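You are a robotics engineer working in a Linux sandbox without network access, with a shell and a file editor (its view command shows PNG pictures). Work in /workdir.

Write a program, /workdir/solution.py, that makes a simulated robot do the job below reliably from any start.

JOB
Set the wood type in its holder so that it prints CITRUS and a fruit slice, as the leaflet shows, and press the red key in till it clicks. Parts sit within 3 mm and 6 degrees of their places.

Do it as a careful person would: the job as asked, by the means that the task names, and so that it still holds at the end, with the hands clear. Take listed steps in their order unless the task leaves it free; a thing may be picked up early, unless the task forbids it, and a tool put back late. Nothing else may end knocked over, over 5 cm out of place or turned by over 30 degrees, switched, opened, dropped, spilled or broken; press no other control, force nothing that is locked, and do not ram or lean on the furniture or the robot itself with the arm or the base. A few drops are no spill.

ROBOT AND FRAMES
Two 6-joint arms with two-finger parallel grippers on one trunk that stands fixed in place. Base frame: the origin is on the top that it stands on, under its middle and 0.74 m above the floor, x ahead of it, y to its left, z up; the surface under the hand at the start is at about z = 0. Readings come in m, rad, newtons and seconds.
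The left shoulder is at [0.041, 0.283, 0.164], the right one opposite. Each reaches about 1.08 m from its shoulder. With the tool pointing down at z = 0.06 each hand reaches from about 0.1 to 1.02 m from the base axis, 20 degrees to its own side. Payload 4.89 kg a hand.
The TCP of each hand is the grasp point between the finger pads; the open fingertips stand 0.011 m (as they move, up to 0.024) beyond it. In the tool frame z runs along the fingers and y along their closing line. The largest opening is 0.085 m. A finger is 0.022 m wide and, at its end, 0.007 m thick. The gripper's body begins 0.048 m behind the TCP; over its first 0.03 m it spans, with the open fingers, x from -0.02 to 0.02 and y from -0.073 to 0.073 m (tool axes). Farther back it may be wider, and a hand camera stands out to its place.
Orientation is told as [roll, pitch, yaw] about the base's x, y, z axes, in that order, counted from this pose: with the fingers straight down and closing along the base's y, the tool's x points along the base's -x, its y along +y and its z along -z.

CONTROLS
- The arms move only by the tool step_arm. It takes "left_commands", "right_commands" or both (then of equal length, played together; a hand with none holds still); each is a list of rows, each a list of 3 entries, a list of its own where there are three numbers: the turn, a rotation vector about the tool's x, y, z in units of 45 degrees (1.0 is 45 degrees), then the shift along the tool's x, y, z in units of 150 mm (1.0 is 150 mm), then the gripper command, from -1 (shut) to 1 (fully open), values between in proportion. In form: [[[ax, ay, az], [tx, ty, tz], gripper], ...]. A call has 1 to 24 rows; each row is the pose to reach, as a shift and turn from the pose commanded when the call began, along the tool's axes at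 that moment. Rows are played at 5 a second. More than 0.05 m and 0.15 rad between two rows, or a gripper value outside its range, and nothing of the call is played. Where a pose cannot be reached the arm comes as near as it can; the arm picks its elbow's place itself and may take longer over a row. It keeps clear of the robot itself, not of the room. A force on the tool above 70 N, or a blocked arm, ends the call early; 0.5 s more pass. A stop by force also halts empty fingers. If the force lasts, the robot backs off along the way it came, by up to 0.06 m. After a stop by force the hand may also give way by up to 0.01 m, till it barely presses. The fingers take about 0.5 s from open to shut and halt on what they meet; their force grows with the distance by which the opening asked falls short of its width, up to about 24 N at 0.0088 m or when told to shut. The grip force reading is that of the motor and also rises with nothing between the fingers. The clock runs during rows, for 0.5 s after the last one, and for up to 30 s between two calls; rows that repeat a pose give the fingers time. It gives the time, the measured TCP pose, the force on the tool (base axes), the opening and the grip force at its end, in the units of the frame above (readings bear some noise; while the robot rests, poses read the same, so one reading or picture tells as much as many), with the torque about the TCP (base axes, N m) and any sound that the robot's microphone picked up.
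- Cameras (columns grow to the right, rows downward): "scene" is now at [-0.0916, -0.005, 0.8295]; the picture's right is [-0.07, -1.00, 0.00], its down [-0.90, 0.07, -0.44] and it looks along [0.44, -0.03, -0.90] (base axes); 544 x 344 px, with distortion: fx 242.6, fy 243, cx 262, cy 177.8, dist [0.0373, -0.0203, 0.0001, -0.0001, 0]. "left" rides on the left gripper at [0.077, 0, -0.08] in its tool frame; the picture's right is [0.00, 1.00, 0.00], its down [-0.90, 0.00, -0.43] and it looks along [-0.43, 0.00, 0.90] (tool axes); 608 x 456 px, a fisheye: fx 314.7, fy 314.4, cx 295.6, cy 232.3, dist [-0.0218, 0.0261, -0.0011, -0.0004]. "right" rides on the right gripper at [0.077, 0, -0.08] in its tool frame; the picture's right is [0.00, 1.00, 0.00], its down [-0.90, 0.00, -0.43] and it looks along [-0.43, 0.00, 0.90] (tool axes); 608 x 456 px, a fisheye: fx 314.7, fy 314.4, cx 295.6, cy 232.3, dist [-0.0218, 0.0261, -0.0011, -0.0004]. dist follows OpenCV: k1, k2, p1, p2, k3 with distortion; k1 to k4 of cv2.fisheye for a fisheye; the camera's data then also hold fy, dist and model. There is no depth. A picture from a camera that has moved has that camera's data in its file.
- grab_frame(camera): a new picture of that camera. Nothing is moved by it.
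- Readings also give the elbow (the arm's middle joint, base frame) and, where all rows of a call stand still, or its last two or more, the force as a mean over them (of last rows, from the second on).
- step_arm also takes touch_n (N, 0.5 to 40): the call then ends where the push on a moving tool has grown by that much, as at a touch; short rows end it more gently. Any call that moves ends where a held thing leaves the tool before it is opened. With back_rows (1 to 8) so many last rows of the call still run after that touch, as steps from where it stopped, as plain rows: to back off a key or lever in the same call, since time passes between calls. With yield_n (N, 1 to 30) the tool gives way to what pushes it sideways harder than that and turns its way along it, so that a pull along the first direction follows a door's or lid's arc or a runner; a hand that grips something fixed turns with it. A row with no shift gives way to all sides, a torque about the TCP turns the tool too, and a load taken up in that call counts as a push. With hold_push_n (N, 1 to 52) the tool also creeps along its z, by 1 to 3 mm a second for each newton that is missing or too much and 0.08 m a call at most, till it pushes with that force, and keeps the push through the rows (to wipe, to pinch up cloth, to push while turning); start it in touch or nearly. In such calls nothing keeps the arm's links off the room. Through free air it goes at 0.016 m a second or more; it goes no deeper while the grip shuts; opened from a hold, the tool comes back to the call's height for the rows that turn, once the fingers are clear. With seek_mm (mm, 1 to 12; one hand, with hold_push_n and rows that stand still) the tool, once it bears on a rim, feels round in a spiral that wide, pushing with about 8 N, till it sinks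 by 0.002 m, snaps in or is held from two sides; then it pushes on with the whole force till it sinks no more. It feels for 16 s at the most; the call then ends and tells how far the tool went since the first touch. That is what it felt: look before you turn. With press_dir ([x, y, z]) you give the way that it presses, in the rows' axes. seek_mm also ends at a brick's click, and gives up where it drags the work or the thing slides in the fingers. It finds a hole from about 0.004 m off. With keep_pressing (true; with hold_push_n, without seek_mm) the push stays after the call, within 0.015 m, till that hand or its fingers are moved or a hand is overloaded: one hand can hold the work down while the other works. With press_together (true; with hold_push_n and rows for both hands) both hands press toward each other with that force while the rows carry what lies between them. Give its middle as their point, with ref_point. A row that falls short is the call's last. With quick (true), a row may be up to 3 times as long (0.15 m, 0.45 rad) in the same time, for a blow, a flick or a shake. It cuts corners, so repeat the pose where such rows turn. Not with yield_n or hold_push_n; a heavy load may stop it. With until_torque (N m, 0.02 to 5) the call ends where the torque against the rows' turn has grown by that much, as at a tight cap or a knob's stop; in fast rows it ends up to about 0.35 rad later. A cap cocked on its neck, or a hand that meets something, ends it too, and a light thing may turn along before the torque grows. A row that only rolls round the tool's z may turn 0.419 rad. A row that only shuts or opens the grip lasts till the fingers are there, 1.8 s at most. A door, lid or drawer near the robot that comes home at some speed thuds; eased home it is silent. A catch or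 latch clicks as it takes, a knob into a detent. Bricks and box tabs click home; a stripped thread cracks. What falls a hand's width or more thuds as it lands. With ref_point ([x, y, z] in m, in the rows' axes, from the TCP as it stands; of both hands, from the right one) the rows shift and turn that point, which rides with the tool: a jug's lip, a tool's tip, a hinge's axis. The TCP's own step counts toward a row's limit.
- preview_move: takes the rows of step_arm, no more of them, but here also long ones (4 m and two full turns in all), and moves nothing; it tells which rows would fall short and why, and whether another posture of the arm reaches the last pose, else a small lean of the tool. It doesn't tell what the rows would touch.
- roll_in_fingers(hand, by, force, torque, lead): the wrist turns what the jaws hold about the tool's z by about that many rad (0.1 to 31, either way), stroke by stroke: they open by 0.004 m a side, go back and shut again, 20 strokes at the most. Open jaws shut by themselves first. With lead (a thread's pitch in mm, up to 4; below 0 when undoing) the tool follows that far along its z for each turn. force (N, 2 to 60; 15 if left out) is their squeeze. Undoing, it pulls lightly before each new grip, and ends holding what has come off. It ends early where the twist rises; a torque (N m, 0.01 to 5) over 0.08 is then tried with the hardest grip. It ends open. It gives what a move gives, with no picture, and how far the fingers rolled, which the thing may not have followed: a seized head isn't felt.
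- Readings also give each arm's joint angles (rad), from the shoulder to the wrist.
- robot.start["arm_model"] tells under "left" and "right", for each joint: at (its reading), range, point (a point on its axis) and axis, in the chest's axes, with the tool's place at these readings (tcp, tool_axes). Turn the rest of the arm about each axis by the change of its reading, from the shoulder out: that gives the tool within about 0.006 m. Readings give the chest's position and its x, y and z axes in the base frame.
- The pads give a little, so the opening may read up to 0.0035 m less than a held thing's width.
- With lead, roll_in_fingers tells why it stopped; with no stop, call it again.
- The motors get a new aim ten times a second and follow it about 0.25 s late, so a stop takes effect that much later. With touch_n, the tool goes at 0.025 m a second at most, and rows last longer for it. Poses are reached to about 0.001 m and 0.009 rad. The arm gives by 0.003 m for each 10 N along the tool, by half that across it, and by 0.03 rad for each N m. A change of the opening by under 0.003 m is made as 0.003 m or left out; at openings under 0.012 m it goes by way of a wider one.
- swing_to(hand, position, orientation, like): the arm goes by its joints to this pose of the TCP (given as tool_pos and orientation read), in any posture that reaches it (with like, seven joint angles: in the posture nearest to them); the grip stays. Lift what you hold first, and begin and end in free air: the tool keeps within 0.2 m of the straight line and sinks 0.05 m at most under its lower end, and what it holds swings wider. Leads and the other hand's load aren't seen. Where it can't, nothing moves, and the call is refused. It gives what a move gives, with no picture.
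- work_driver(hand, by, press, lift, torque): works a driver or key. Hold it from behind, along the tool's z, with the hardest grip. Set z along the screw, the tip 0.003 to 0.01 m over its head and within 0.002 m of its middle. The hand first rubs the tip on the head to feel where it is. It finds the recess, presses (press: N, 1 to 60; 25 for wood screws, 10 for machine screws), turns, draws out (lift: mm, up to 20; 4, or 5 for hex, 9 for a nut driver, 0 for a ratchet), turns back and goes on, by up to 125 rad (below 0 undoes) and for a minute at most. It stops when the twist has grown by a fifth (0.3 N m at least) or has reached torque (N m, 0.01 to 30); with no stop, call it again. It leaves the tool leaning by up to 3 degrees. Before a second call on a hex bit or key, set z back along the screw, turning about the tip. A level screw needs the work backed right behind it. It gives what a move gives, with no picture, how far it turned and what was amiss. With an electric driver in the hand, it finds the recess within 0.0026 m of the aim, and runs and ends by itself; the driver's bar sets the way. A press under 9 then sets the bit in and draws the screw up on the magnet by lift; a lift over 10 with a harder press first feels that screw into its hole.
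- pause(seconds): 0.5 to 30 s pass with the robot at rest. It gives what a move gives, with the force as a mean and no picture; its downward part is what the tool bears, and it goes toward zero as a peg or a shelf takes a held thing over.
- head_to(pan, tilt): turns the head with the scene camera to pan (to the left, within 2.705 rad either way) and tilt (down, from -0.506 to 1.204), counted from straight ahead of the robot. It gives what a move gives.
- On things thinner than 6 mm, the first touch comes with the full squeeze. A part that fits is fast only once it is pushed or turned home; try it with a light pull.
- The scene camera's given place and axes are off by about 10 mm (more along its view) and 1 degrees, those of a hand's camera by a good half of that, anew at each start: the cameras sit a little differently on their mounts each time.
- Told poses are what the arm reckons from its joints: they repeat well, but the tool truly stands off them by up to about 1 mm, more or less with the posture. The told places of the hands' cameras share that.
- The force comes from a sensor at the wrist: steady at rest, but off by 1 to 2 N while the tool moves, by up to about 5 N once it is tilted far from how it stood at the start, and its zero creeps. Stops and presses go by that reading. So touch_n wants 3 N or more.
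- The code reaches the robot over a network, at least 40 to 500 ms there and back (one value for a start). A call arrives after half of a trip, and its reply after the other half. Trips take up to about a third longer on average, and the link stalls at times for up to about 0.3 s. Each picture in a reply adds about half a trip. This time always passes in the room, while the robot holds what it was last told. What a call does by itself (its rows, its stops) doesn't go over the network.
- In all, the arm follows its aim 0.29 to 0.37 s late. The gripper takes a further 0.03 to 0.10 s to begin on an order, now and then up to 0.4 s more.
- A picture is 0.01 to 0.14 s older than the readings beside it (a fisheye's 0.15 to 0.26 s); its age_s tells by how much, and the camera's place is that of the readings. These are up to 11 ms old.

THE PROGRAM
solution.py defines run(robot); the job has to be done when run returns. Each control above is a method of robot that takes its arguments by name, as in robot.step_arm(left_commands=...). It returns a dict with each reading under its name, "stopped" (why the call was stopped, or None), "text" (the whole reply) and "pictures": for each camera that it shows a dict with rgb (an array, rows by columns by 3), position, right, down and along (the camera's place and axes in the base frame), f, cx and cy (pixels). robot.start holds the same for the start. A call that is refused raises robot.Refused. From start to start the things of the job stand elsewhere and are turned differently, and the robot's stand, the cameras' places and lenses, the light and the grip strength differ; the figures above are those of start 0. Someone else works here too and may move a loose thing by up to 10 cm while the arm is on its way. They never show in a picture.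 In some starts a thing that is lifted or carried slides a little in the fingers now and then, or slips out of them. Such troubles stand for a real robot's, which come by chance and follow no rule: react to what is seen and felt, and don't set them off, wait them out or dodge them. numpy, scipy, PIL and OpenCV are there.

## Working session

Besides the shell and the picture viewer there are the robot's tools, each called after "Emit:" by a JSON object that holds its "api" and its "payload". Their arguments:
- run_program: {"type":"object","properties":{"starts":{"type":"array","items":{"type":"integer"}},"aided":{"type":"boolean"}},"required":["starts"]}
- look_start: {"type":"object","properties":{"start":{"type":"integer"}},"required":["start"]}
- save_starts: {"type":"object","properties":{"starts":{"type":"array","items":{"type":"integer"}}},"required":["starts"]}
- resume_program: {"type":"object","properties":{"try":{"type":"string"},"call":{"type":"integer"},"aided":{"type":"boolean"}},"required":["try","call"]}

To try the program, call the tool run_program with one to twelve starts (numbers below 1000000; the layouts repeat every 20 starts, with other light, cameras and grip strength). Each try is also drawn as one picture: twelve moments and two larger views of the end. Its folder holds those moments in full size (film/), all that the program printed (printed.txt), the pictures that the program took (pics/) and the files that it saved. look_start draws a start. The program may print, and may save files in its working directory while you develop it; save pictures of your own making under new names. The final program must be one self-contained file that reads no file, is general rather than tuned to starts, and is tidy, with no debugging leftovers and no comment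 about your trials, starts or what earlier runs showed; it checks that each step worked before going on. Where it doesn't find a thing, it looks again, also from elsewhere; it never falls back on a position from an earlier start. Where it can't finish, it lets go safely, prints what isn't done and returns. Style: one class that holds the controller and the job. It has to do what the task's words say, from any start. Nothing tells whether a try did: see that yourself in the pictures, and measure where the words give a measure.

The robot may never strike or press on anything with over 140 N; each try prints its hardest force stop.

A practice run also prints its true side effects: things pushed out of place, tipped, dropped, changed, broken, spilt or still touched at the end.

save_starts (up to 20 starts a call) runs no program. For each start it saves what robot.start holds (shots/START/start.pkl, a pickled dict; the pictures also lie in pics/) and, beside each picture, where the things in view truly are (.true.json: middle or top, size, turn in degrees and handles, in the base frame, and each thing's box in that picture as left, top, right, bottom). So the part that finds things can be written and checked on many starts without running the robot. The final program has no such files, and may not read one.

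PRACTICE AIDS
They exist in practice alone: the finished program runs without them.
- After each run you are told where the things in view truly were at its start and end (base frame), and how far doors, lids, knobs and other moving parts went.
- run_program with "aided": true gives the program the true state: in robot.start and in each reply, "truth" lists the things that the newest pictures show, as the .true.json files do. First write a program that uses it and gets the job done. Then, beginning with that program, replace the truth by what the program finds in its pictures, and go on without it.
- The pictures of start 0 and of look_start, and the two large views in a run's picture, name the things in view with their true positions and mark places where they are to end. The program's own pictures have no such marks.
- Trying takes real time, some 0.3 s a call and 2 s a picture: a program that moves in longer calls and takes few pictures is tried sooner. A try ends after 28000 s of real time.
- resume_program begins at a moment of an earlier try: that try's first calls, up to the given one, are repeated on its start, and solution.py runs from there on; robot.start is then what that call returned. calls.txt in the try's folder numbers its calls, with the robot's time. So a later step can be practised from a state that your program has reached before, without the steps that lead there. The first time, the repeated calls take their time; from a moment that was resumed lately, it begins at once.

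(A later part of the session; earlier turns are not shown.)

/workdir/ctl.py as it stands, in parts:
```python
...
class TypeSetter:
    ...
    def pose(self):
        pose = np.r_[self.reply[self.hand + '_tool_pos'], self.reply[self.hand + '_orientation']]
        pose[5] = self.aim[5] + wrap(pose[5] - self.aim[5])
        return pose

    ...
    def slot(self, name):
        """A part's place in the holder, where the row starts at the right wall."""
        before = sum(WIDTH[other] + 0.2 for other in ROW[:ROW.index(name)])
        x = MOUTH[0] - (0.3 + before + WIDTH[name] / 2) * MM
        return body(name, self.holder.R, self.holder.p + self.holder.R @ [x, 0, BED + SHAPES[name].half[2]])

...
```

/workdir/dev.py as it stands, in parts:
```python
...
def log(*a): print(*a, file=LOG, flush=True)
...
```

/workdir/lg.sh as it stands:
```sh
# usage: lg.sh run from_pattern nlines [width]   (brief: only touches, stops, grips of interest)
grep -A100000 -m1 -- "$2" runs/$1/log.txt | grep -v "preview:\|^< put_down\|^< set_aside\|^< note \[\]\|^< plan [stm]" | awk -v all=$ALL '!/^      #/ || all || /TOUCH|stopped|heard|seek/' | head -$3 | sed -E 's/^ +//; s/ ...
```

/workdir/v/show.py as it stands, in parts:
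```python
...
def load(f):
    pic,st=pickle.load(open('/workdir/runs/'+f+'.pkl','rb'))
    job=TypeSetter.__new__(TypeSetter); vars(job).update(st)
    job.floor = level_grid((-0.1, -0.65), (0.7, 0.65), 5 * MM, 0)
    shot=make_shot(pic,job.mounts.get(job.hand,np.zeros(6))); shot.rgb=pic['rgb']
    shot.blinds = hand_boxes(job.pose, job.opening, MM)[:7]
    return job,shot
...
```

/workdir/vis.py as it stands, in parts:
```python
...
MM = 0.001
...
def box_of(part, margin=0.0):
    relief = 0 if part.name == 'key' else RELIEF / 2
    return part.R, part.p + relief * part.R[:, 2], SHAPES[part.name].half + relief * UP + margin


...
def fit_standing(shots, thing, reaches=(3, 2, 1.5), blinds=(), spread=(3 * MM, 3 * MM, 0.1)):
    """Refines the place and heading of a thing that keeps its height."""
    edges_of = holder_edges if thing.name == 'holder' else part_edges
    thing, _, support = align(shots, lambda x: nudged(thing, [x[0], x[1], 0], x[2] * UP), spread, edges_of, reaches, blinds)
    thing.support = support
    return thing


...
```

Emit:
{"api": "run_program", "payload": {"starts": [29,30,31,32,33,34,35,36,37,38,39,40]}}

```text
start 29: the program ran to its end; ended at 377 s after 203 calls; force stops 0; side effects: none; picture: runs/021_start29/film.png
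truly, at the start (base frame, m): letter c block middle [0.269, 0.232, 0.012], turned 110.0 degrees; letter i block middle [0.122, 0.062, 0.012], turned 80.0 degrees; letter t block middle [0.374, 0.189, 0.012], turned 34.0 degrees; letter r block middle [0.04, 0.209, 0.012], turned 40.0 degrees; letter u block middle [0.255, -0.225, 0.012], turned 146.0 degrees; letter s block middle [0.364, 0.029, 0.012], turned -15.0 degrees; fruit slice block middle [0.293, -0.006, 0.012], turned -150.0 degrees; locking key middle [0.177, -0.1, 0.008], turned 136.0 degrees; leaflet middle [0.515, 0.122, 0.133], turned -82.0 degrees; letter o block middle [0.234, 0.323, 0.012], turned -88.0 degrees
truly, at the end (base frame, m): letter c block middle [0.222, 0.006, 0.033], turned -83.0 degrees; letter i block middle [0.22, 0.023, 0.033], turned -83.0 degrees; letter t block middle [0.218, 0.039, 0.033], turned -83.0 degrees; letter r block middle [0.215, 0.06, 0.033], turned -83.0 degrees; letter u block middle [0.213, 0.083, 0.033], turned -83.0 degrees; letter s block middle [0.21, 0.104, 0.033], turned 97.0 degrees; fruit slice block middle [0.207, 0.128, 0.033], turned 97.0 degrees; locking key middle [0.204, 0.153, 0.031], turned 97.0 degrees; letter o block middle [0.234, 0.323, 0.012], turned -88.0 degrees; letter e block middle [0.213, -0.173, 0.012], turned -90.0 degrees; leaflet middle [0.515, 0.122, 0.133], turned -82.0 degrees; pocket paint tin middle [-0.043, 0.788, 0.009], turned -80.0 degrees; yellow whole pan middle [0.277, -0.28, 0.006], turned -91.0 degrees; pink whole pan middle [0.212, -0.287, 0.006], turned -80.0 degrees
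truly, parts that move: white card box inner wall turns from 90 (shut) to 0 (open) degrees: -0 at the start, -0 to -0 on the way, -0 at the end; white card box wall top turns from 90 (shut) to 0 (open) degrees: -0 at the start, -0 to -0 on the way, -0 at the end; white card box front wall turns from 90 (shut) to 0 (open) degrees: -0 at the start, -0 to -0 on the way, -0 at the end; white card box left front ear turns from 90 (shut) to 0 (open) degrees: -0 at the start, -0 to -0 on the way, -0 at the end

start 30: the program ran to its end; ended at 417 s after 222 calls; force stops 0; side effects: none; picture: runs/021_start30/film.png
truly, at the start (base frame, m): letter c block middle [0.347, -0.073, 0.012], turned -32.0 degrees; letter i block middle [0.179, 0.144, 0.012], turned 73.0 degrees; letter t block middle [0.137, -0.022, 0.012], turned 109.0 degrees; letter r block middle [0.403, 0.024, 0.012], turned 18.0 degrees; letter u block middle [0.321, -0.209, 0.012], turned 66.0 degrees; letter s block middle [0.127, 0.05, 0.012], turned -152.0 degrees; fruit slice block middle [0.37, 0.206, 0.012], turned -108.0 degrees; locking key middle [0.192, -0.153, 0.008], turned -81.0 degrees; leaflet middle [0.572, 0.112, 0.133], turned -85.0 degrees; blue whole pan middle [0.354, -0.406, 0.006], turned -82.0 degrees; yellow whole pan middle [0.288, -0.326, 0.006], turned -98.0 degrees; orange whole pan middle [0.288, -0.38, 0.006], turned -98.0 degrees; black whole pan middle [0.355, -0.46, 0.006], turned -92.0 degrees; letter e block middle [0.236, -0.213, 0.012], turned -97.0 degrees; brown whole pan middle [0.289, -0.434, 0.006], turned -83.0 degrees; pink whole pan middle [0.222, -0.326, 0.006], turned -87.0 degrees
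truly, at the end (base frame, m): letter c block middle [0.265, -0.035, 0.033], turned -90.0 degrees; letter i block middle [0.265, -0.018, 0.033], turned 90.0 degrees; letter t block middle [0.265, -0.002, 0.033], turned -90.0 degrees; letter r block middle [0.265, 0.019, 0.033], turned -90.0 degrees; letter u block middle [0.264, 0.042, 0.033], turned -90.0 degrees; letter s block middle [0.264, 0.063, 0.033], turned 90.0 degrees; fruit slice block middle [0.264, 0.087, 0.033], turned 90.0 degrees; locking key middle [0.264, 0.112, 0.031], turned 90.0 degrees; letter o block middle [0.313, 0.278, 0.012], turned -95.0 degrees; letter e block middle [0.236, -0.213, 0.012], turned -97.0 degrees; leaflet middle [0.572, 0.112, 0.133], turned -85.0 degrees; yellow whole pan middle [0.288, -0.326, 0.006], turned -98.0 degrees; pink whole pan middle [0.222, -0.326, 0.006], turned -87.0 degrees

start 31: the program ran to its end; ended at 471 s after 279 calls; force stops 0; side effects: none; picture: runs/021_start31/film.png
truly, at the start (base frame, m): letter c block middle [0.258, 0.22, 0.012], turned -109.0 degrees; letter i block middle [0.407, -0.277, 0.012], turned 126.0 degrees; letter t block middle [0.427, -0.192, 0.012], turned -140.0 degrees; letter r block middle [0.362, -0.031, 0.012], turned 136.0 degrees; letter u block middle [0.347, -0.12, 0.012], turned 161.0 degrees; letter s block middle [0.245, 0.113, 0.012], turned -130.0 degrees; fruit slice block middle [0.153, -0.109, 0.012], turned -38.0 degrees; locking key middle [0.328, -0.249, 0.008], turned 160.0 degrees; leaflet middle [0.562, -0.036, 0.133], turned -88.0 degrees; leaflet middle [0.579, -0.761, 0.133], turned -88.0 degrees; blue whole pan middle [0.345, -0.511, 0.006], turned -81.0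 degrees; black whole pan middle [0.347, -0.565, 0.006], turned -90.0 degrees; orange whole pan middle [0.278, -0.486, 0.006], turned -97.0 degrees; yellow whole pan middle [0.277, -0.432, 0.006], turned -97.0 degrees; brown whole pan middle [0.28, -0.54, 0.006], turned -82.0 degrees; letter o block middle [0.289, 0.171, 0.012], turned -93.0 degrees
truly, at the end (base frame, m): letter c block middle [0.248, -0.142, 0.033], turned -88.0 degrees; letter i block middle [0.248, -0.125, 0.033], turned -88.0 degrees; letter t block middle [0.247, -0.109, 0.033], turned -88.0 degrees; letter r block middle [0.247, -0.088, 0.033], turned -88.0 degrees; letter u block middle [0.246, -0.065, 0.033], turned -88.0 degrees; letter s block middle [0.245, -0.044, 0.033], turned 92.0 degrees; fruit slice block middle [0.245, -0.02, 0.033], turned 92.0 degrees; locking key middle [0.244, 0.004, 0.031], turned -88.0 degrees; letter o block middle [0.289, 0.171, 0.012], turned -93.0 degrees; letter e block middle [0.223, -0.321, 0.012], turned -95.0 degrees; leaflet middle [0.562, -0.036, 0.133], turned -88.0 degrees; yellow whole pan middle [0.277, -0.432, 0.006], turned -97.0 degrees; pink whole pan middle [0.211, -0.434, 0.006], turned -86.0 degrees
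truly, parts that move: white card box left front ear turns from 90 (shut) to 0 (open) degrees: -0 at the start, -0 to -0 on the way, -0 at the end; white card box front wall turns from 90 (shut) to 0 (open) degrees: -0 at the start, -0 to -0 on the way, -0 at the end; white card box wall top turns from 90 (shut) to 0 (open) degrees: -0 at the start, -0 to -0 on the way, -0 at the end; white card box inner wall turns from 90 (shut) to 0 (open) degrees: -0 at the start, -0 to -0 on the way, -0 at the end; white card box left side turns from 90 (shut) to 0 (open) degrees: 0 at the start, 0 to 0 on the way, 0 at the end

start 32: the program ran to its end; ended at 334 s after 201 calls; force stops 0; side effects: none; picture: runs/021_start32/film.png
truly, at the start (base frame, m): letter c block middle [0.216, 0.286, 0.012], turned -12.0 degrees; letter i block middle [0.145, 0.032, 0.012], turned 23.0 degrees; letter t block middle [0.367, -0.256, 0.012], turned -156.0 degrees; letter r block middle [0.312, 0.171, 0.012], turned -101.0 degrees; letter u block middle [0.35, -0.177, 0.012], turned -53.0 degrees; letter s block middle [0.064, 0.116, 0.012], turned 49.0 degrees; fruit slice block middle [0.31, 0.238, 0.012], turned 148.0 degrees; locking key middle [0.375, 0.037, 0.008], turned 101.0 degrees; leaflet middle [0.534, 0.107, 0.133], turned -90.0 degrees; letter o block middle [0.285, 0.296, 0.012], turned -96.0 degrees
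truly, at the end (base frame, m): letter c block middle [0.227, -0.015, 0.033], turned -91.0 degrees; letter i block middle [0.228, 0.002, 0.033], turned 89.0 degrees; letter t block middle [0.228, 0.019, 0.033], turned -92.0 degrees; letter r block middle [0.229, 0.04, 0.033], turned -92.0 degrees; letter u block middle [0.23, 0.062, 0.033], turned -92.0 degrees; letter s block middle [0.23, 0.083, 0.033], turned -92.0 degrees; fruit slice block middle [0.23, 0.108, 0.033], turned -92.0 degrees; locking key middle [0.231, 0.133, 0.031], turned 88.0 degrees; letter o block middle [0.285, 0.296, 0.012], turned -96.0 degrees; letter e block middle [0.193, -0.191, 0.012], turned -98.0 degrees; leaflet middle [0.534, 0.107, 0.133], turned -90.0 degrees; yellow whole pan middle [0.241, -0.306, 0.006], turned -100.0 degrees; pink whole pan middle [0.175, -0.304, 0.006], turned -89.0 degrees

start 33: the program ran to its end; ended at 557 s after 352 calls; force stops 0; side effects: none; picture: runs/021_start33/film.png
truly, at the start (base frame, m): letter c block middle [0.352, -0.154, 0.012], turned 87.0 degrees; letter i block middle [0.018, -0.087, 0.012], turned 71.0 degrees; letter t block middle [0.303, -0.058, 0.012], turned -180.0 degrees; letter r block middle [0.241, 0.074, 0.012], turned 34.0 degrees; letter u block middle [0.133, -0.033, 0.012], turned -166.0 degrees; letter s block middle [0.351, 0.056, 0.012], turned 140.0 degrees; fruit slice block middle [0.369, 0.167, 0.012], turned 152.0 degrees; locking key middle [0.253, -0.29, 0.008], turned 117.0 degrees; leaflet middle [0.543, -0.138, 0.133], turned -96.0 degrees; letter o block middle [0.292, 0.143, 0.012], turned -99.0 degrees
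truly, at the end (base frame, m): letter c block middle [0.22, -0.166, 0.033], turned -94.0 degrees; letter i block middle [0.222, -0.149, 0.033], turned -94.0 degrees; letter t block middle [0.223, -0.132, 0.033], turned -94.0 degrees; letter r block middle [0.224, -0.111, 0.033], turned -94.0 degrees; letter u block middle [0.226, -0.089, 0.033], turned -94.0 degrees; letter s block middle [0.227, -0.068, 0.033], turned -94.0 degrees; fruit slice block middle [0.229, -0.043, 0.033], turned -94.0 degrees; locking key middle [0.23, -0.018, 0.031], turned -94.0 degrees; letter o block middle [0.292, 0.143, 0.012], turned -99.0 degrees; letter e block middle [0.178, -0.341, 0.012], turned -101.0 degrees; leaflet middle [0.543, -0.138, 0.133], turned -96.0 degrees; yellow whole pan middle [0.221, -0.457, 0.006], turned -102.0 degrees; pink whole pan middle [0.155, -0.452, 0.006], turned -91.0 degrees
truly, parts that move: white card box left front ear turns from 90 (shut) to 0 (open) degrees: -0 at the start, -0 to -0 on the way, -0 at the end; white card box left side turns from 90 (shut) to 0 (open) degrees: 0 at the start, 0 to 0 on the way, 0 at the end; white card box front wall turns from 90 (shut) to 0 (open) degrees: -0 at the start, -0 to -0 on the way, -0 at the end; white card box wall top turns from 90 (shut) to 0 (open) degrees: -0 at the start, -0 to -0 on the way, -0 at the end; white card box inner wall turns from 90 (shut) to 0 (open) degrees: -0 at the start, -0 to -0 on the way, -0 at the end

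start 34: the program ran to its end; ended at 436 s after 256 calls; force stops 0; side effects: none; picture: runs/021_start34/film.png
truly, at the start (base frame, m): letter c block middle [0.34, 0.255, 0.012], turned 130.0 degrees; letter i block middle [0.212, -0.071, 0.012], turned -5.0 degrees; letter t block middle [0.208, 0.006, 0.012], turned 34.0 degrees; letter r block middle [0.427, 0.012, 0.012], turned 138.0 degrees; letter u block middle [0.407, -0.056, 0.012], turned -21.0 degrees; letter s block middle [0.178, 0.078, 0.012], turned 10.0 degrees; fruit slice block middle [0.436, 0.233, 0.012], turned -97.0 degrees; locking key middle [0.339, 0.12, 0.008], turned -6.0 degrees; leaflet middle [0.587, -0.132, 0.133], turned -89.0 degrees; letter o block middle [0.363, 0.198, 0.012], turned -99.0 degrees; letter e block middle [0.25, -0.286, 0.012], turned -101.0 degrees; brush carton middle [0.367, 0.694, 0.009], turned -91.0 degrees
truly, at the end (base frame, m): letter c block middle [0.292, -0.111, 0.033], turned -94.0 degrees; letter i block middle [0.293, -0.094, 0.033], turned 86.0 degrees; letter t block middle [0.294, -0.077, 0.033], turned -94.0 degrees; letter r block middle [0.296, -0.056, 0.033], turned -94.0 degrees; letter u block middle [0.297, -0.034, 0.033], turned -94.0 degrees; letter s block middle [0.299, -0.013, 0.033], turned -94.0 degrees; fruit slice block middle [0.3, 0.012, 0.033], turned 86.0 degrees; locking key middle [0.302, 0.037, 0.031], turned -94.0 degrees; letter o block middle [0.363, 0.198, 0.012], turned -99.0 degrees; letter e block middle [0.25, -0.286, 0.012], turned -101.0 degrees; leaflet middle [0.587, -0.132, 0.133], turned -89.0 degrees; yellow whole pan middle [0.293, -0.402, 0.006], turned -102.0 degrees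; pink whole pan middle [0.227, -0.397, 0.006], turned -91.0 degrees
truly, parts that move: white card box left front ear turns from 90 (shut) to 0 (open) degrees: -0 at the start, -0 to -0 on the way, -0 at the end; white card box left side turns from 90 (shut) to 0 (open) degrees: 0 at the start, 0 to 0 on the way, 0 at the end

start 35: the program ran to its end; ended at 374 s after 239 calls; force stops 0; side effects: none; picture: runs/021_start35/film.png
truly, at the start (base frame, m): letter c block middle [0.061, -0.086, 0.012], turned 4.0 degrees; letter i block middle [0.303, -0.33, 0.012], turned -56.0 degrees; letter t block middle [0.124, -0.163, 0.012], turned -99.0 degrees; letter r block middle [0.188, -0.041, 0.012], turned 23.0 degrees; letter u block middle [0.166, -0.368, 0.012], turned 118.0 degrees; letter s block middle [0.389, -0.021, 0.012], turned -70.0 degrees; fruit slice block middle [0.395, 0.274, 0.012], turned 10.0 degrees; locking key middle [0.348, -0.253, 0.008], turned 119.0 degrees; leaflet middle [0.536, -0.128, 0.133], turned -91.0 degrees; blue whole pan middle [0.309, -0.525, 0.006], turned -86.0 degrees; black whole pan middle [0.305, -0.579, 0.006], turned -95.0 degrees; leaflet middle [0.519, -0.795, 0.133], turned -94.0 degrees; orange whole pan middle [0.244, -0.494, 0.006], turned -102.0 degrees; yellow whole pan middle [0.248, -0.441, 0.006], turned -102.0 degrees; brown whole pan middle [0.241, -0.548, 0.006], turned -87.0 degrees; letter o block middle [0.314, 0.16, 0.012], turned -99.0 degrees
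truly, at the end (base frame, m): letter c block middle [0.245, -0.149, 0.033], turned -94.0 degrees; letter i block middle [0.246, -0.132, 0.033], turned 86.0 degrees; letter t block middle [0.247, -0.116, 0.033], turned -94.0 degrees; letter r block middle [0.248, -0.095, 0.033], turned -94.0 degrees; letter u block middle [0.249, -0.073, 0.033], turned -94.0 degrees; letter s block middle [0.251, -0.052, 0.033], turned -94.0 degrees; fruit slice block middle [0.252, -0.027, 0.033], turned 176.0 degrees; locking key middle [0.254, -0.002, 0.032], turned 86.0 degrees; leaflet middle [0.536, -0.128, 0.133], turned -91.0 degrees; letter o block middle [0.314, 0.16, 0.012], turned -99.0 degrees; letter e block middle [0.204, -0.325, 0.012], turned -101.0 degrees; yellow whole pan middle [0.248, -0.441, 0.006], turned -102.0 degrees; pink whole pan middle [0.182, -0.436, 0.006], turned -91.0 degrees
truly, parts that move: white card box left front ear turns from 90 (shut) to 0 (open) degrees: -0 at the start, -0 to -0 on the way, -0 at the end; white card box front wall turns from 90 (shut) to 0 (open) degrees: -0 at the start, -0 to -0 on the way, -0 at the end; white card box wall top turns from 90 (shut) to 0 (open) degrees: -0 at the start, -0 to -0 on the way, -0 at the end; white card box inner wall turns from 90 (shut) to 0 (open) degrees: -0 at the start, -0 to -0 on the way, -0 at the end

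start 36: the program ran to its end; ended at 406 s after 225 calls; force stops 0; side effects: none; picture: runs/021_start36/film.png
truly, at the start (base frame, m): letter c block middle [0.278, 0.123, 0.012], turned 69.0 degrees; letter i block middle [0.402, -0.29, 0.012], turned -18.0 degrees; letter t block middle [0.397, -0.088, 0.012], turned -14.0 degrees; letter r block middle [0.418, -0.022, 0.012], turned -152.0 degrees; letter u block middle [0.171, -0.068, 0.012], turned -20.0 degrees; letter s block middle [0.127, 0.139, 0.012], turned 95.0 degrees; fruit slice block middle [0.449, 0.14, 0.012], turned -146.0 degrees; locking key middle [0.405, -0.232, 0.008], turned -163.0 degrees; leaflet middle [0.593, -0.138, 0.133], turned -93.0 degrees; letter o block middle [0.349, 0.101, 0.012], turned -98.0 degrees
truly, at the end (base frame, m): letter c block middle [0.281, -0.209, 0.033], turned -93.0 degrees; letter i block middle [0.283, -0.192, 0.033], turned 87.0 degrees; letter t block middle [0.304, -0.158, 0.043], turned -68.0 degrees; letter r block middle [0.418, -0.022, 0.012], turned -152.0 degrees; letter u block middle [0.171, -0.068, 0.012], turned -20.0 degrees; letter s block middle [0.127, 0.139, 0.012], turned 95.0 degrees; fruit slice block middle [0.449, 0.14, 0.012], turned -146.0 degrees; locking key middle [0.405, -0.232, 0.008], turned -163.0 degrees; letter o block middle [0.349, 0.101, 0.012], turned -98.0 degrees; leaflet middle [0.593, -0.138, 0.133], turned -93.0 degrees; letter e block middle [0.242, -0.384, 0.012], turned -100.0 degrees
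truly, parts that move: white card box front wall turns from 90 (shut) to 0 (open) degrees: -0 at the start, -0 to -0 on the way, -0 at the end
Not done: the holder was not found. Still to set: T, R, U, S, slice, key.

start 37: the program ran to its end; ended at 659 s after 380 calls; force stops 0; side effects: none; picture: runs/021_start37/film.png
truly, at the start (base frame, m): letter c block middle [0.427, -0.041, 0.012], turned 123.0 degrees; letter i block middle [0.344, -0.183, 0.012], turned -175.0 degrees; letter t block middle [0.402, -0.17, 0.012], turned 3.0 degrees; letter r block middle [0.422, 0.122, 0.012], turned -106.0 degrees; letter u block middle [0.179, -0.135, 0.012], turned -47.0 degrees; letter s block middle [0.263, 0.307, 0.012], turned -94.0 degrees; fruit slice block middle [0.196, 0.138, 0.012], turned 58.0 degrees; locking key middle [0.358, 0.103, 0.008], turned 25.0 degrees; leaflet middle [0.582, 0.026, 0.133], turned -90.0 degrees; blue whole pan middle [0.395, -0.427, 0.006], turned -79.0 degrees; black whole pan middle [0.399, -0.481, 0.006], turned -88.0 degrees; yellow whole pan middle [0.324, -0.35, 0.006], turned -94.0 degrees; orange whole pan middle [0.328, -0.404, 0.006], turned -94.0 degrees; brown whole pan middle [0.331, -0.458, 0.006], turned -80.0 degrees; green whole pan middle [0.335, -0.512, 0.006], turned -87.0 degrees; letter e block middle [0.266, -0.241, 0.012], turned -93.0 degrees
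truly, at the end (base frame, m): letter c block middle [0.284, -0.062, 0.033], turned -86.0 degrees; letter i block middle [0.283, -0.045, 0.033], turned 94.0 degrees; letter t block middle [0.282, -0.029, 0.033], turned -86.0 degrees; letter r block middle [0.281, -0.008, 0.033], turned -86.0 degrees; letter u block middle [0.279, 0.015, 0.033], turned -86.0 degrees; letter s block middle [0.278, 0.036, 0.033], turned 94.0 degrees; fruit slice block middle [0.276, 0.06, 0.033], turned -176.0 degrees; locking key middle [0.275, 0.085, 0.032], turned -86.0 degrees; letter o block middle [0.314, 0.253, 0.012], turned -91.0 degrees; leaflet middle [0.582, 0.026, 0.133], turned -90.0 degrees; letter e block middle [0.266, -0.241, 0.012], turned -93.0 degrees; yellow whole pan middle [0.324, -0.35, 0.006], turned -94.0 degrees; pink whole pan middle [0.258, -0.355, 0.006], turned -84.0 degrees
truly, parts that move: white card box inner wall turns from 90 (shut) to 0 (open) degrees: -0 at the start, -0 to -0 on the way, -0 at the end

start 38: the program ran to its end; ended at 103 s after 57 calls; force stops 0; side effects: none; picture: runs/021_start38/film.png
truly, at the start (base frame, m): letter c block middle [0.123, 0.198, 0.012], turned 93.0 degrees; letter i block middle [0.438, -0.096, 0.012], turned -154.0 degrees; letter t block middle [0.381, -0.234, 0.012], turned -138.0 degrees; letter r block middle [0.181, 0.137, 0.012], turned 61.0 degrees; letter u block middle [0.332, -0.176, 0.012], turned 42.0 degrees; letter s block middle [0.201, -0.049, 0.012], turned 111.0 degrees; fruit slice block middle [0.175, 0.017, 0.012], turned -162.0 degrees; leaflet middle [0.581, -0.039, 0.133], turned -87.0 degrees; leaflet middle [0.632, -0.699, 0.133],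 turned -87.0 degrees; blue whole pan middle [0.391, -0.455, 0.006], turned -80.0 degrees; black whole pan middle [0.394, -0.509, 0.006], turned -89.0 degrees; orange whole pan middle [0.324, -0.432, 0.006], turned -95.0 degrees; yellow whole pan middle [0.321, -0.378, 0.006], turned -95.0 degrees; letter o block middle [0.317, 0.226, 0.012], turned -92.0 degrees; brown whole pan middle [0.327, -0.486, 0.006], turned -81.0 degrees; green whole pan middle [0.33, -0.54, 0.006], turned -88.0 degrees
truly, at the end (base frame, m): letter c block middle [0.284, -0.089, 0.033], turned -85.0 degrees; letter i block middle [0.438, -0.096, 0.012], turned -154.0 degrees; letter t block middle [0.381, -0.234, 0.012], turned -138.0 degrees; letter r block middle [0.181, 0.137, 0.012], turned 61.0 degrees; letter u block middle [0.332, -0.176, 0.012], turned 42.0 degrees; letter s block middle [0.201, -0.049, 0.012], turned 111.0 degrees; fruit slice block middle [0.175, 0.017, 0.012], turned -162.0 degrees; locking key middle [0.203, -0.299, 0.008], turned 92.0 degrees; letter e block middle [0.264, -0.268, 0.012], turned -94.0 degrees; leaflet middle [0.581, -0.039, 0.133], turned -87.0 degrees; yellow whole pan middle [0.321, -0.378, 0.006], turned -95.0 degrees; pink whole pan middle [0.255, -0.382, 0.006], turned -84.0 degrees; letter o block middle [0.317, 0.226, 0.012], turned -92.0 degrees; orange whole pan middle [0.324, -0.432, 0.006], turned -95.0 degrees; purple whole pan middle [0.258, -0.436, 0.006], turned -92.0 degrees; blue whole pan middle [0.391, -0.455, 0.006], turned -80.0 degrees
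truly, parts that move: white card box left front ear turns from 90 (shut) to 0 (open) degrees: -0 at the start, -0 to -0 on the way, -0 at the end; white card box inner wall turns from 90 (shut) to 0 (open) degrees: -0 at the start, -0 to -0 on the way, -0 at the end; white card box wall top turns from 90 (shut) to 0 (open) degrees: -0 at the start, -0 to -0 on the way, -0 at the end; white card box front wall turns from 90 (shut) to 0 (open) degrees: -0 at the start, -0 to -0 on the way, -0 at the end; white card box left side turns from 90 (shut) to 0 (open) degrees: 0 at the start, 0 to 0 on the way, 0 at the end
Not done: the C is not seated. Still to set: C, I, T, R, U, S, slice, key.

start 39: the program ran to its end; ended at 338 s after 201 calls; force stops 0; side effects: none; picture: runs/021_start39/film.png
truly, at the start (base frame, m): letter c block middle [0.433, 0.228, 0.012], turned -1.0 degrees; letter i block middle [0.446, -0.203, 0.012], turned -52.0 degrees; letter t block middle [0.37, -0.212, 0.012], turned 172.0 degrees; letter r block middle [0.39, 0.003, 0.012], turned 110.0 degrees; letter u block middle [0.333, -0.134, 0.012], turned 144.0 degrees; letter s block middle [0.099, -0.025, 0.012], turned 1.0 degrees; fruit slice block middle [0.318, 0.188, 0.012], turned -175.0 degrees; locking key middle [0.336, -0.269, 0.008], turned 57.0 degrees; leaflet middle [0.568, 0.067, 0.133], turned -94.0 degrees; letter o block middle [0.333, 0.265, 0.012], turned -99.0 degrees
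truly, at the end (base frame, m): letter c block middle [0.26, -0.043, 0.033], turned -94.0 degrees; letter i block middle [0.261, -0.026, 0.033], turned 86.0 degrees; letter t block middle [0.262, -0.01, 0.033], turned -94.0 degrees; letter r block middle [0.264, 0.011, 0.033], turned -94.0 degrees; letter u block middle [0.266, 0.033, 0.033], turned -94.0 degrees; letter s block middle [0.099, -0.025, 0.012], turned 1.0 degrees; fruit slice block middle [0.318, 0.188, 0.012], turned -175.0 degrees; locking key middle [0.336, -0.269, 0.008], turned 57.0 degrees; letter e block middle [0.216, -0.218, 0.012], turned -101.0 degrees; pink whole pan middle [0.192, -0.329, 0.006], turned -92.0 degrees; yellow whole pan middle [0.258, -0.334, 0.006], turned -103.0 degrees; purple whole pan middle [0.188, -0.383, 0.006], turned -99.0 degrees; letter o block middle [0.333, 0.265, 0.012], turned -99.0 degrees; orange whole pan middle [0.254, -0.388, 0.006], turned -103.0 degrees
truly, parts that move: white card box left front ear turns from 90 (shut) to 0 (open) degrees: -0 at the start, -0 to -0 on the way, -0 at the end
Not done: neither hand can get at the S. Still to set: S, slice, key.

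start 40: the program ran to its end; ended at 488 s after 286 calls; force stops 0; side effects: none; picture: runs/021_start40/film.png
truly, at the start (base frame, m): letter c block middle [0.287, 0.096, 0.012], turned 159.0 degrees; letter i block middle [0.42, -0.209, 0.012], turned 40.0 degrees; letter t block middle [0.231, 0.115, 0.012], turned -38.0 degrees; letter r block middle [0.199, -0.053, 0.012], turned -125.0 degrees; letter u block middle [0.362, -0.194, 0.012], turned -86.0 degrees; letter s block middle [0.386, 0.022, 0.012], turned 147.0 degrees; fruit slice block middle [0.436, -0.045, 0.012], turned 94.0 degrees; locking key middle [0.402, -0.346, 0.008], turned 130.0 degrees; leaflet middle [0.59, -0.075, 0.133], turned -84.0 degrees; blue whole pan middle [0.398, -0.516, 0.006], turned -79.0 degrees; black whole pan middle [0.401, -0.57, 0.006], turned -88.0 degrees; yellow whole pan middle [0.326, -0.439, 0.006], turned -94.0 degrees; orange whole pan middle [0.33, -0.493, 0.006], turned -94.0 degrees; letter o block middle [0.313, 0.164, 0.012], turned -91.0 degrees; leaflet middle [0.642, -0.755, 0.133], turned -86.0 degrees; brown whole pan middle [0.334, -0.547, 0.006], turned -80.0 degrees
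truly, at the end (base frame, m): letter c block middle [0.285, -0.151, 0.033], turned -86.0 degrees; letter i block middle [0.284, -0.134, 0.033], turned -86.0 degrees; letter t block middle [0.283, -0.118, 0.033], turned -86.0 degrees; letter r block middle [0.281, -0.097, 0.033], turned -86.0 degrees; letter u block middle [0.28, -0.074, 0.033], turned -86.0 degrees; letter s block middle [0.279, -0.053, 0.033], turned -86.0 degrees; fruit slice block middle [0.276, -0.029, 0.033], turned 4.0 degrees; locking key middle [0.275, -0.005, 0.031], turned -86.0 degrees; letter o block middle [0.313, 0.164, 0.012], turned -91.0 degrees; letter e block middle [0.267, -0.33, 0.012], turned -93.0 degrees; leaflet middle [0.59, -0.075, 0.133], turned -84.0 degrees; yellow whole pan middle [0.326, -0.439, 0.006], turned -94.0 degrees; pink whole pan middle [0.26, -0.444, 0.006], turned -83.0 degrees
truly, parts that move: white card box left front ear turns from 90 (shut) to 0 (open) degrees: -0 at the start, -0 to -0 on the way, -0 at the end; white card box front wall turns from 90 (shut) to 0 (open) degrees: -0 at the start, -0 to -0 on the way, -0 at the end; white card box wall top turns from 90 (shut) to 0 (open) degrees: -0 at the start, -0 to -0 on the way, -0 at the end; white card box inner wall turns from 90 (shut) to 0 (open) degrees: -0 at the start, -0 to -0 on the way, -0 at the end
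```

```bash
cd /workdir; python3 sumlog.py '021_*'; echo; ALL=1 sh lg.sh 021_start36 "insert T" 12 170; echo;  ALL=1 sh lg.sh 021_start38 "insert C" 14 170; echo; sh lg.sh 021_start39 "set_part S" 14 200
```

```text
021_start29  |  T: set seek  |  slice: set seek  |  key: tip set 'snap'#198 
021_start30  |  I: set MISS set  |  U: set seek  |  slice: set seek  |  key: tip set 'snap'#217 
021_start31  |  I: set seek  |  T: set seek  |  R: set seek  |  U: set seek  |  S: set seek  |  key: tip set seek INSERT-FAIL tip tip set 'snap'#274 
021_start32  |  U: set seek  |  key: tip set 'snap'#196 
021_start33  |  C: set seek  |  I: set seek  |  S: set STOP#144[ the held thing left the tool ] INSERT-FAIL move tip set seek  |  slice: set STOP#208[ the held thing left the tool ] INSERT-FAIL set  |  key: move tip set INSERT-FAIL tip tip set 'snap'#347 
021_start34  |  C: set seek  |  I: set seek  |  T: set seek  |  key: tip set INSERT-FAIL tip tip set 'snap'#251 
021_start35  |  C: set seek  |  I: set seek  |  U: move set  |  key: tip set 'snap'#235 
021_start36  |  C: set seek  |  T: set STOP#84[ the held thing left the tool ] INSERT-FAIL set STOP#97[ the held thing left the tool ] INSERT-FAIL CHANGE 
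021_start37  |  C: set seek  |  I: set seek  |  key: move tip set seek INSERT-FAIL tip tip set seek INSERT-FAIL tip tip set INSERT-FAIL tip tip set 'snap'#375 
021_start38  |  C: set seek NOTSET 
021_start39  |  S: 
021_start40  |  C: set seek  |  I: set seek  |  T: set seek  |  R: set seek  |  key: tip set INSERT-FAIL tip tip set seek 'snap'#281 

< insert True 
< look shot s058
> is_set shot C
align [0.2,-0.4,1.6] 0.91
< is_set True 
< set_part None 
> set_part I
#60 r n13 [408.6,-292.3,87.8] [-0.1,0.2,-17.8] o43.9 F[0.1,0.0,-0.6]   
< look shot s061
< note [I@[402.5,-290.5,10.0]/[0.0,0.0,162.3] sc0.93 su0.87; key@[404.5,-231.4,8.0]/[-14.2,90.0,0.0] sc0.97 su0.83] 
> pick_up set I@[402.5,-290.5,10.0]/[0.0,0.0,162.3] pose [408.7,-292.5,35.1] [0.0,0.0,-18.0] open 44
#62 r n3 [408.4,-292.4,49.8] [0.0,-0.1,-17.8] o43.7 F[0.0,0.0,-0.4]   

> insert C
#43 r n24 [267.1,-50.4,87.7] [0.2,-0.1,74.2] o30.0 F[-0.4,-0.1,0.5]   
#44 r n5 [284.7,-80.9,87.5] [-0.2,-0.3,94.4] o30.0 F[-0.8,-0.1,0.0]   
#45 r n2 [284.9,-81.5,81.5] [-0.2,-0.3,94.4] o30.0 F[-0.4,-0.5,0.0]   
#46 r n12 [284.9,-81.6,65.9] [-0.2,-0.2,94.4] o30.0 F[0.0,-0.2,0.8] t8  TOUCH 
#47 r n3 [285.0,-81.6,66.0] [0.3,-0.3,94.4] o30.0 F[-0.2,-0.5,0.3]   
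#48 r n2 [283.9,-82.4,55.6] [0.1,-0.3,94.4] o30.0 F[-0.6,-0.3,0.9] {'hold_push_n': 8,'seek_mm': 3}  it sank and bears again,or is held from two sides [('the right tool we
#49 r n3 [283.9,-82.4,55.6] [0.1,-0.3,94.4] o30.0 F[-0.4,-0.1,-0.2]   
#50 r n10 [284.0,-86.2,55.8] [0.0,-0.3,94.4] o30.0 F[0.0,0.6,-0.1] t5  TOUCH 
#51 r n3 [284.0,-86.2,55.7] [0.1,-0.3,94.4] o30.0 F[-0.1,0.1,-0.3]   
#52 r n4 [284.1,-86.1,55.7] [0.0,-0.3,94.4] o30.0 F[-0.4,0.3,0.2] t4  TOUCH 
#53 r n3 [284.0,-86.2,55.7] [0.1,-0.3,94.4] o30.0 F[0.2,0.0,-0.3]   
#54 r n3 [284.0,-86.2,55.7] [0.1,-0.3,94.4] o40.1 F[-0.3,0.0,-0.4]   
#55 r n5 [283.6,-86.4,88.0] [0.1,-0.3,94.4] o40.1 F[-0.3,-0.4,0.0]   

> set_part S
< look shot s133
< look shot s136
< note [S@[99.0,-25.7,10.0]/[0.0,0.0,179.8] sc0.96 su0.87] 
< look shot s140
< look shot s143
< note [S@[98.8,-25.4,10.0]/[0.0,0.0,1.3] sc0.96 su0.91] 
< look shot s148
< look shot s151
< note [S@[98.8,-25.7,10.0]/[0.0,0.0,1.4] sc0.96 su0.87] 
< look shot s156
< look shot s159
< note [S@[98.5,-25.6,10.0]/[0.0,0.0,179.3] sc0.96 su0.92] 
< look shot s163
```

```bash
cd /workdir && grep -B3 -A2 "left the tool" runs/021_start3[36]/log.txt | sed -E 's/^runs.021_start//; s/log.txt[-:] *//; s/ T\[[^]]*\]//; s/, /,/g' | cut -c1-190; echo; ALL=1 sh lg.sh 021_start37 "set_part key" 400 170 | awk '/^> insert/{p=1} /^< insert/{print; p=0} p' | cut -c1-150; grep -A3 "> is_set" runs/021_start38/log.txt; grep -h -A1 "> is_set" runs/021_*/log.txt | grep align | awk '{print $NF}' | sort -n | head -20 | tr '\n' ' '
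```

```text
33/#143 t239.5 r n6 [352.9,54.6,87.8] [0.1,0.1,140.6] o30.0 F[-0.5,0.5,-0.7]   
33/< pick_up True  cpu0.0
33/> insert S
33/#144 t243.3 r n24 [296.8,3.9,87.7] [0.1,0.1,35.5] o0.0 F[-0.2,0.5,-0.2]  stopped in row 16 (right hand): the held thing left the tool 
33/#145 t244.7 r n3 [296.9,4.0,87.6] [0.1,0.1,35.6] o0.0 F[-0.3,0.6,-0.3]   
33/< insert False  cpu0.0
--
33/#207 t347.3 r n6 [368.6,167.8,87.8] [0.2,0.0,62.1] o30.0 F[0.2,0.4,-1.0]   
33/< pick_up True  cpu0.0
33/> insert slice
33/#208 t351.0 r n24 [278.4,34.6,88.1] [0.1,0.0,-39.2] o0.0 F[0.1,0.6,-0.9]  stopped in row 16 (right hand): the held thing left the tool 
33/#209 t352.3 r n3 [278.5,34.7,88.1] [0.0,0.0,-39.1] o0.0 F[0.1,0.5,-0.8]   
33/< insert False  cpu0.0
--
36/#83 t155.0 r n6 [394.4,-87.5,88.3] [0.0,0.0,166.1] o29.9 F[0.0,-0.1,-0.7]   
36/< pick_up True  cpu0.0
36/> insert T
36/#84 t157.4 r n14 [321.7,-140.1,87.8] [-0.2,-0.1,113.8] o0.0 F[0.5,-0.3,-0.3]  stopped in row 9 (right hand): the held thing left the tool 
36/#85 t159.0 r n3 [321.9,-140.0,87.9] [-0.1,-0.1,113.9] o0.0 F[0.8,0.0,-0.4]   
36/< insert False  cpu0.0
--
36/#96 t179.1 r n6 [360.3,-117.3,87.9] [0.1,0.0,13.6] o29.9 F[-0.1,-0.1,-0.5]   
36/< pick_up True  cpu0.0
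36/> insert T
36/#97 t183.0 r n18 [286.6,-165.4,87.5] [0.2,-0.1,-89.1] o0.0 F[0.5,-0.1,-0.4]  stopped in row 16 (right hand): the held thing left the tool 
36/#98 t184.6 r n3 [286.7,-165.3,87.6] [0.2,-0.1,-89.0] o0.0 F[0.5,-0.1,-0.2]   
36/< insert False  cpu0.0

> insert key
#201 r n24 [281.8,83.2,87.6] [0.0,-0.1,-72.1] o29.9 F[-0.4,-0.2,-0.1]   
#202 r n4 [273.7,91.0,87.6] [-0.1,-0.1,-85.8] o29.9 F[-1.1,-0.5,-0.7]   
#203 r n2 [273.8,91.0,81.2] [0.0,-0.1,-85.8] o29.9 F[-0.5,-0.1,-0.8]   
#204 r n12 [273.9,90.8,65.2] [0.0,-0.1,-85.8] o29.9 F[-0.7,-0.8,0.4] t8  TOUCH 
#205 r n3 [273.9,90.8,65.2] [0.0,-0.1,-85.8] o29.9 F[-0.6,-0.7,-0.3]   
#206 r n2 [273.4,90.1,55.8] [0.0,0.1,-85.8] o29.9 F[-0.6,-0.1,0.6] {'hold_push_n': 8,'seek_mm': 3}  it sank and bears again,or is held from two sides 
#207 r n3 [273.4,90.1,55.8] [0.0,0.1,-85.8] o29.9 F[-0.7,-0.4,0.1]   
#208 r n4 [273.5,90.2,55.8] [0.0,0.1,-85.8] o29.9 F[-0.6,-0.2,0.3] t8  TOUCH 
#209 r n3 [273.5,90.2,55.8] [0.0,0.1,-85.8] o29.9 F[-0.6,-0.3,0.2]   
< insert False 
> insert key
#257 r n24 [281.3,83.4,87.7] [0.0,0.0,-72.4] o29.9 F[-1.0,-0.7,-0.5]   
#258 r n4 [274.0,91.2,87.6] [0.0,0.0,-85.9] o29.9 F[0.1,-1.0,-0.6]   
#259 r n2 [273.4,91.4,81.3] [0.0,0.0,-85.9] o29.9 F[-0.6,0.4,-0.3]   
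#260 r n12 [273.5,90.8,65.5] [0.0,0.0,-85.9] o29.9 F[0.5,-0.4,0.6] t8  TOUCH 
#261 r n3 [273.5,90.9,65.5] [0.0,0.0,-85.9] o29.9 F[1.0,-0.5,-0.1]   
#262 r n2 [274.0,88.6,56.1] [-0.3,-0.6,-86.4] o29.9 F[-0.4,0.1,0.1] {'hold_push_n': 8,'seek_mm': 3}  it sank and bears again,or is held from two sides
#263 r n3 [274.2,88.7,56.1] [-0.2,-0.6,-86.4] o29.9 F[-0.5,0.3,-0.3]   
#264 r n4 [274.3,88.8,56.1] [-0.2,-0.6,-86.4] o29.9 F[-0.2,0.2,0.0] t8  TOUCH 
#265 r n3 [274.2,88.8,56.1] [-0.2,-0.6,-86.4] o29.9 F[0.0,0.3,-0.4]   
< insert False 
> insert key
#313 r n6 [273.8,91.3,87.5] [0.1,0.1,93.8] o29.9 F[-1.1,-0.4,-0.5]   
#314 r n2 [273.5,91.3,82.2] [0.1,0.1,93.8] o29.9 F[-0.8,0.4,-0.3]   
#315 r n12 [273.7,91.5,56.3] [0.1,0.1,93.8] o29.9 F[-0.6,0.3,0.5] t8  
#316 r n4 [273.7,91.5,56.3] [0.1,0.1,93.8] o29.9 F[-0.8,0.7,0.0] t8  TOUCH 
#317 r n3 [273.7,91.5,56.3] [0.1,0.1,93.8] o29.9 F[-0.9,0.4,-0.2]   
< insert False 
> insert key
#364 r n6 [273.3,91.1,87.9] [0.0,0.0,94.2] o29.9 F[-1.3,-0.5,0.1]   
#365 r n2 [273.6,91.1,82.4] [0.0,0.0,94.2] o29.9 F[-0.7,0.2,0.5]   
#366 r n12 [273.4,91.2,60.5] [0.0,-0.1,94.2] o29.9 F[-0.9,0.2,-0.8] t8  TOUCH 
#367 r n3 [273.4,91.2,60.5] [0.0,-0.1,94.2] o29.9 F[-1.0,-0.4,-1.7]   
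#368 r n6 [273.4,91.3,60.4] [0.0,0.0,94.2] o29.9 F[-1.4,-0.4,0.2] t8  TOUCH 
#369 r n3 [273.4,91.2,60.4] [0.0,0.0,94.2] o29.9 F[-1.2,-0.3,-0.2]   
#370 r n3 [273.4,91.2,60.4] [0.0,0.0,94.2] o40.1 F[-1.2,-0.6,0.0]   
#371 r n4 [273.5,91.2,88.5] [0.0,-0.1,94.2] o40.1 F[-0.9,-0.5,-0.4]   
< insert True 
> is_set shot C
    align [-1.0, -1.7, 3.5] 0.92
< is_set False  cpu0.0
      #57 t103.2 r n6 [283.8, -86.3, 220.1] [0.1, -0.3, 94.4] o40.1 F[-0.3, -0.6, -0.1] T[0.09, -0.02, -0.01]   
0.7 0.74 0.77 0.79 0.81 0.82 0.83 0.83 0.83 0.83 0.84 0.84 0.85 0.86 0.86 0.87 0.87 0.87 0.87 0.87 
```

```bash
cd /workdir/v && ls ../runs/021_start38 | head -30 | tr '\n' ' '; cat > a4.py <<'E'
from show import *
import glob,re
for d in sorted(glob.glob('/workdir/runs/021_*')):
    L=open(d+'/log.txt').read().split('\n'); out=[]
    for i,l in enumerate(L):
        if l.startswith('> is_set') and L[i-1].startswith('< look') and L[i-2].startswith('< insert'):
            job,shot=load(d[14:]+'/'+L[i-1].split()[3]); name=l.split()[3]
            H=job.holder; slot=job.slot(name)
            pos=np.array(eval(re.search(r'\[[^]]*\]',L[i-4]).group(0)))*MM
            j=max(k for k in range(i) if L[k].startswith('> insert')); seek=any('seek_mm' in m for m in L[j:i])
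            h=fit_standing([shot],H,blinds=[box_of(job.slot(n),2*MM) for n in job.placed+[name]])
            x=eval(L[i+1].split('align')[1].rsplit(' ',1)[0])
            out.append('%s%s%s f%.1f h%.1f b%.1f|'%(name[0],'+' if job.pose[5]>0 else '-','*' if seek else ' ',((pos-slot.p)@H.R)[1]*1000,((h.p-H.p)@H.R)[1]*1000,x[1]))
    print(d[-2:],*out)
E
python3 a4.py
```

```text
calls.txt film film.png log.txt pics printed.txt s006.pkl s008.pkl s010.pkl s012.pkl s014.pkl s016.pkl s019.pkl s022.pkl s025.pkl s028.pkl s031.pkl s034.pkl s038.pkl s056.pkl solution.py 29 C+  f-0.3 h0.1 b-0.3| I-  f0.2 h0.3 b0.3| T-* f-0.6 h0.2 b-0.1| R-  f-0.1 h0.1 b-0.3| U+  f0.0 h0.2 b0.4| S+  f-0.3 h0.2 b0.1| s-* f0.3 h-0.2 b0.2|
30 C-  f-0.2 h0.3 b-0.0| I+  f-0.2 h0.2 b-0.2| T-  f-0.2 h0.1 b0.3| R-  f-0.1 h-0.1 b-0.0| U+* f-0.6 h0.0 b-0.3| S-  f-0.2 h-0.0 b-0.0| s+* f-0.6 h-0.3 b-0.6|
31 C+  f0.2 h0.3 b-0.1| I-* f0.5 h0.2 b0.3| T+* f-0.3 h0.4 b0.4| R-* f0.2 h-0.1 b-0.0| U+* f-0.8 h-0.1 b-0.5| S-* f-0.6 h-0.4 b-0.4| s+  f-0.2 h-0.4 b-0.2|
32 C-  f-0.4 h0.9 b0.7| I+  f0.6 h0.7 b0.5| T+  f0.4 h0.7 b0.6| R+  f0.4 h0.3 b0.1| U+* f0.4 h0.1 b0.2| S-  f-0.1 h-0.3 b-0.1| s+  f-0.8 h-0.7 b-0.9|
33 C-* f-0.3 h-0.4 b-0.3| I-* f-0.0 h-0.3 b-0.2| T+  f-0.3 h-0.1 b0.3| R-  f-0.1 h-0.1 b-0.1| U+  f0.0 h0.1 b0.2| S+* f-0.6 h-0.1 b-0.4| s-  f0.0 h0.1 b0.1|
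34 C+* f-0.3 h-0.0 b0.1| I-* f0.2 h-0.3 b-0.2| T-* f-0.9 h-0.4 b-0.6| R+  f-0.0 h-0.1 b-0.1| U+  f-0.4 h-0.1 b-0.0| S-  f0.2 h-0.1 b0.2| s+  f-0.5 h0.3 b-0.0|
35 C-* f-0.2 h-0.3 b-0.2| I+* f0.0 h-0.2 b-0.0| T+  f-0.1 h-0.2 b0.1| R-  f-0.2 h-0.2 b-0.5| U+  f-0.1 h0.3 b0.3| S+  f0.5 h0.1 b0.2| s-  f0.6 h0.3 b0.2|
36 C-* f-0.5 h-0.3 b-0.4| I+  f-0.1 h-0.4 b-0.3|
37 C+* f-1.0 h-0.5 b-0.9| I-* f-0.8 h-0.2 b-0.3| T-  f-0.0 h-0.0 b0.4| R-  f-0.3 h0.1 b-0.0| U-  f-0.2 h-0.1 b-0.0| S+  f-0.2 h0.0 b-0.3| s-  f-0.1 h0.2 b0.1|
38 C+* f-1.4 h-1.7 b-1.7|
39 C-  f-0.3 h-0.2 b0.0| I+  f-0.2 h-0.0 b0.2| T-  f-0.1 h0.1 b0.4| R+  f-0.0 h-0.2 b-0.1| U-  f0.1 h0.0 b0.3|
40 C+* f-0.4 h-0.4 b-0.2| I-* f-0.0 h-0.4 b-0.3| T-* f0.1 h-0.4 b-0.2| R-* f-0.9 h-0.1 b-0.5| U-  f-0.2 h-0.1 b0.1| S+  f0.3 h0.2 b0.3| s-  f-0.1 h0.1 b0.1|
```

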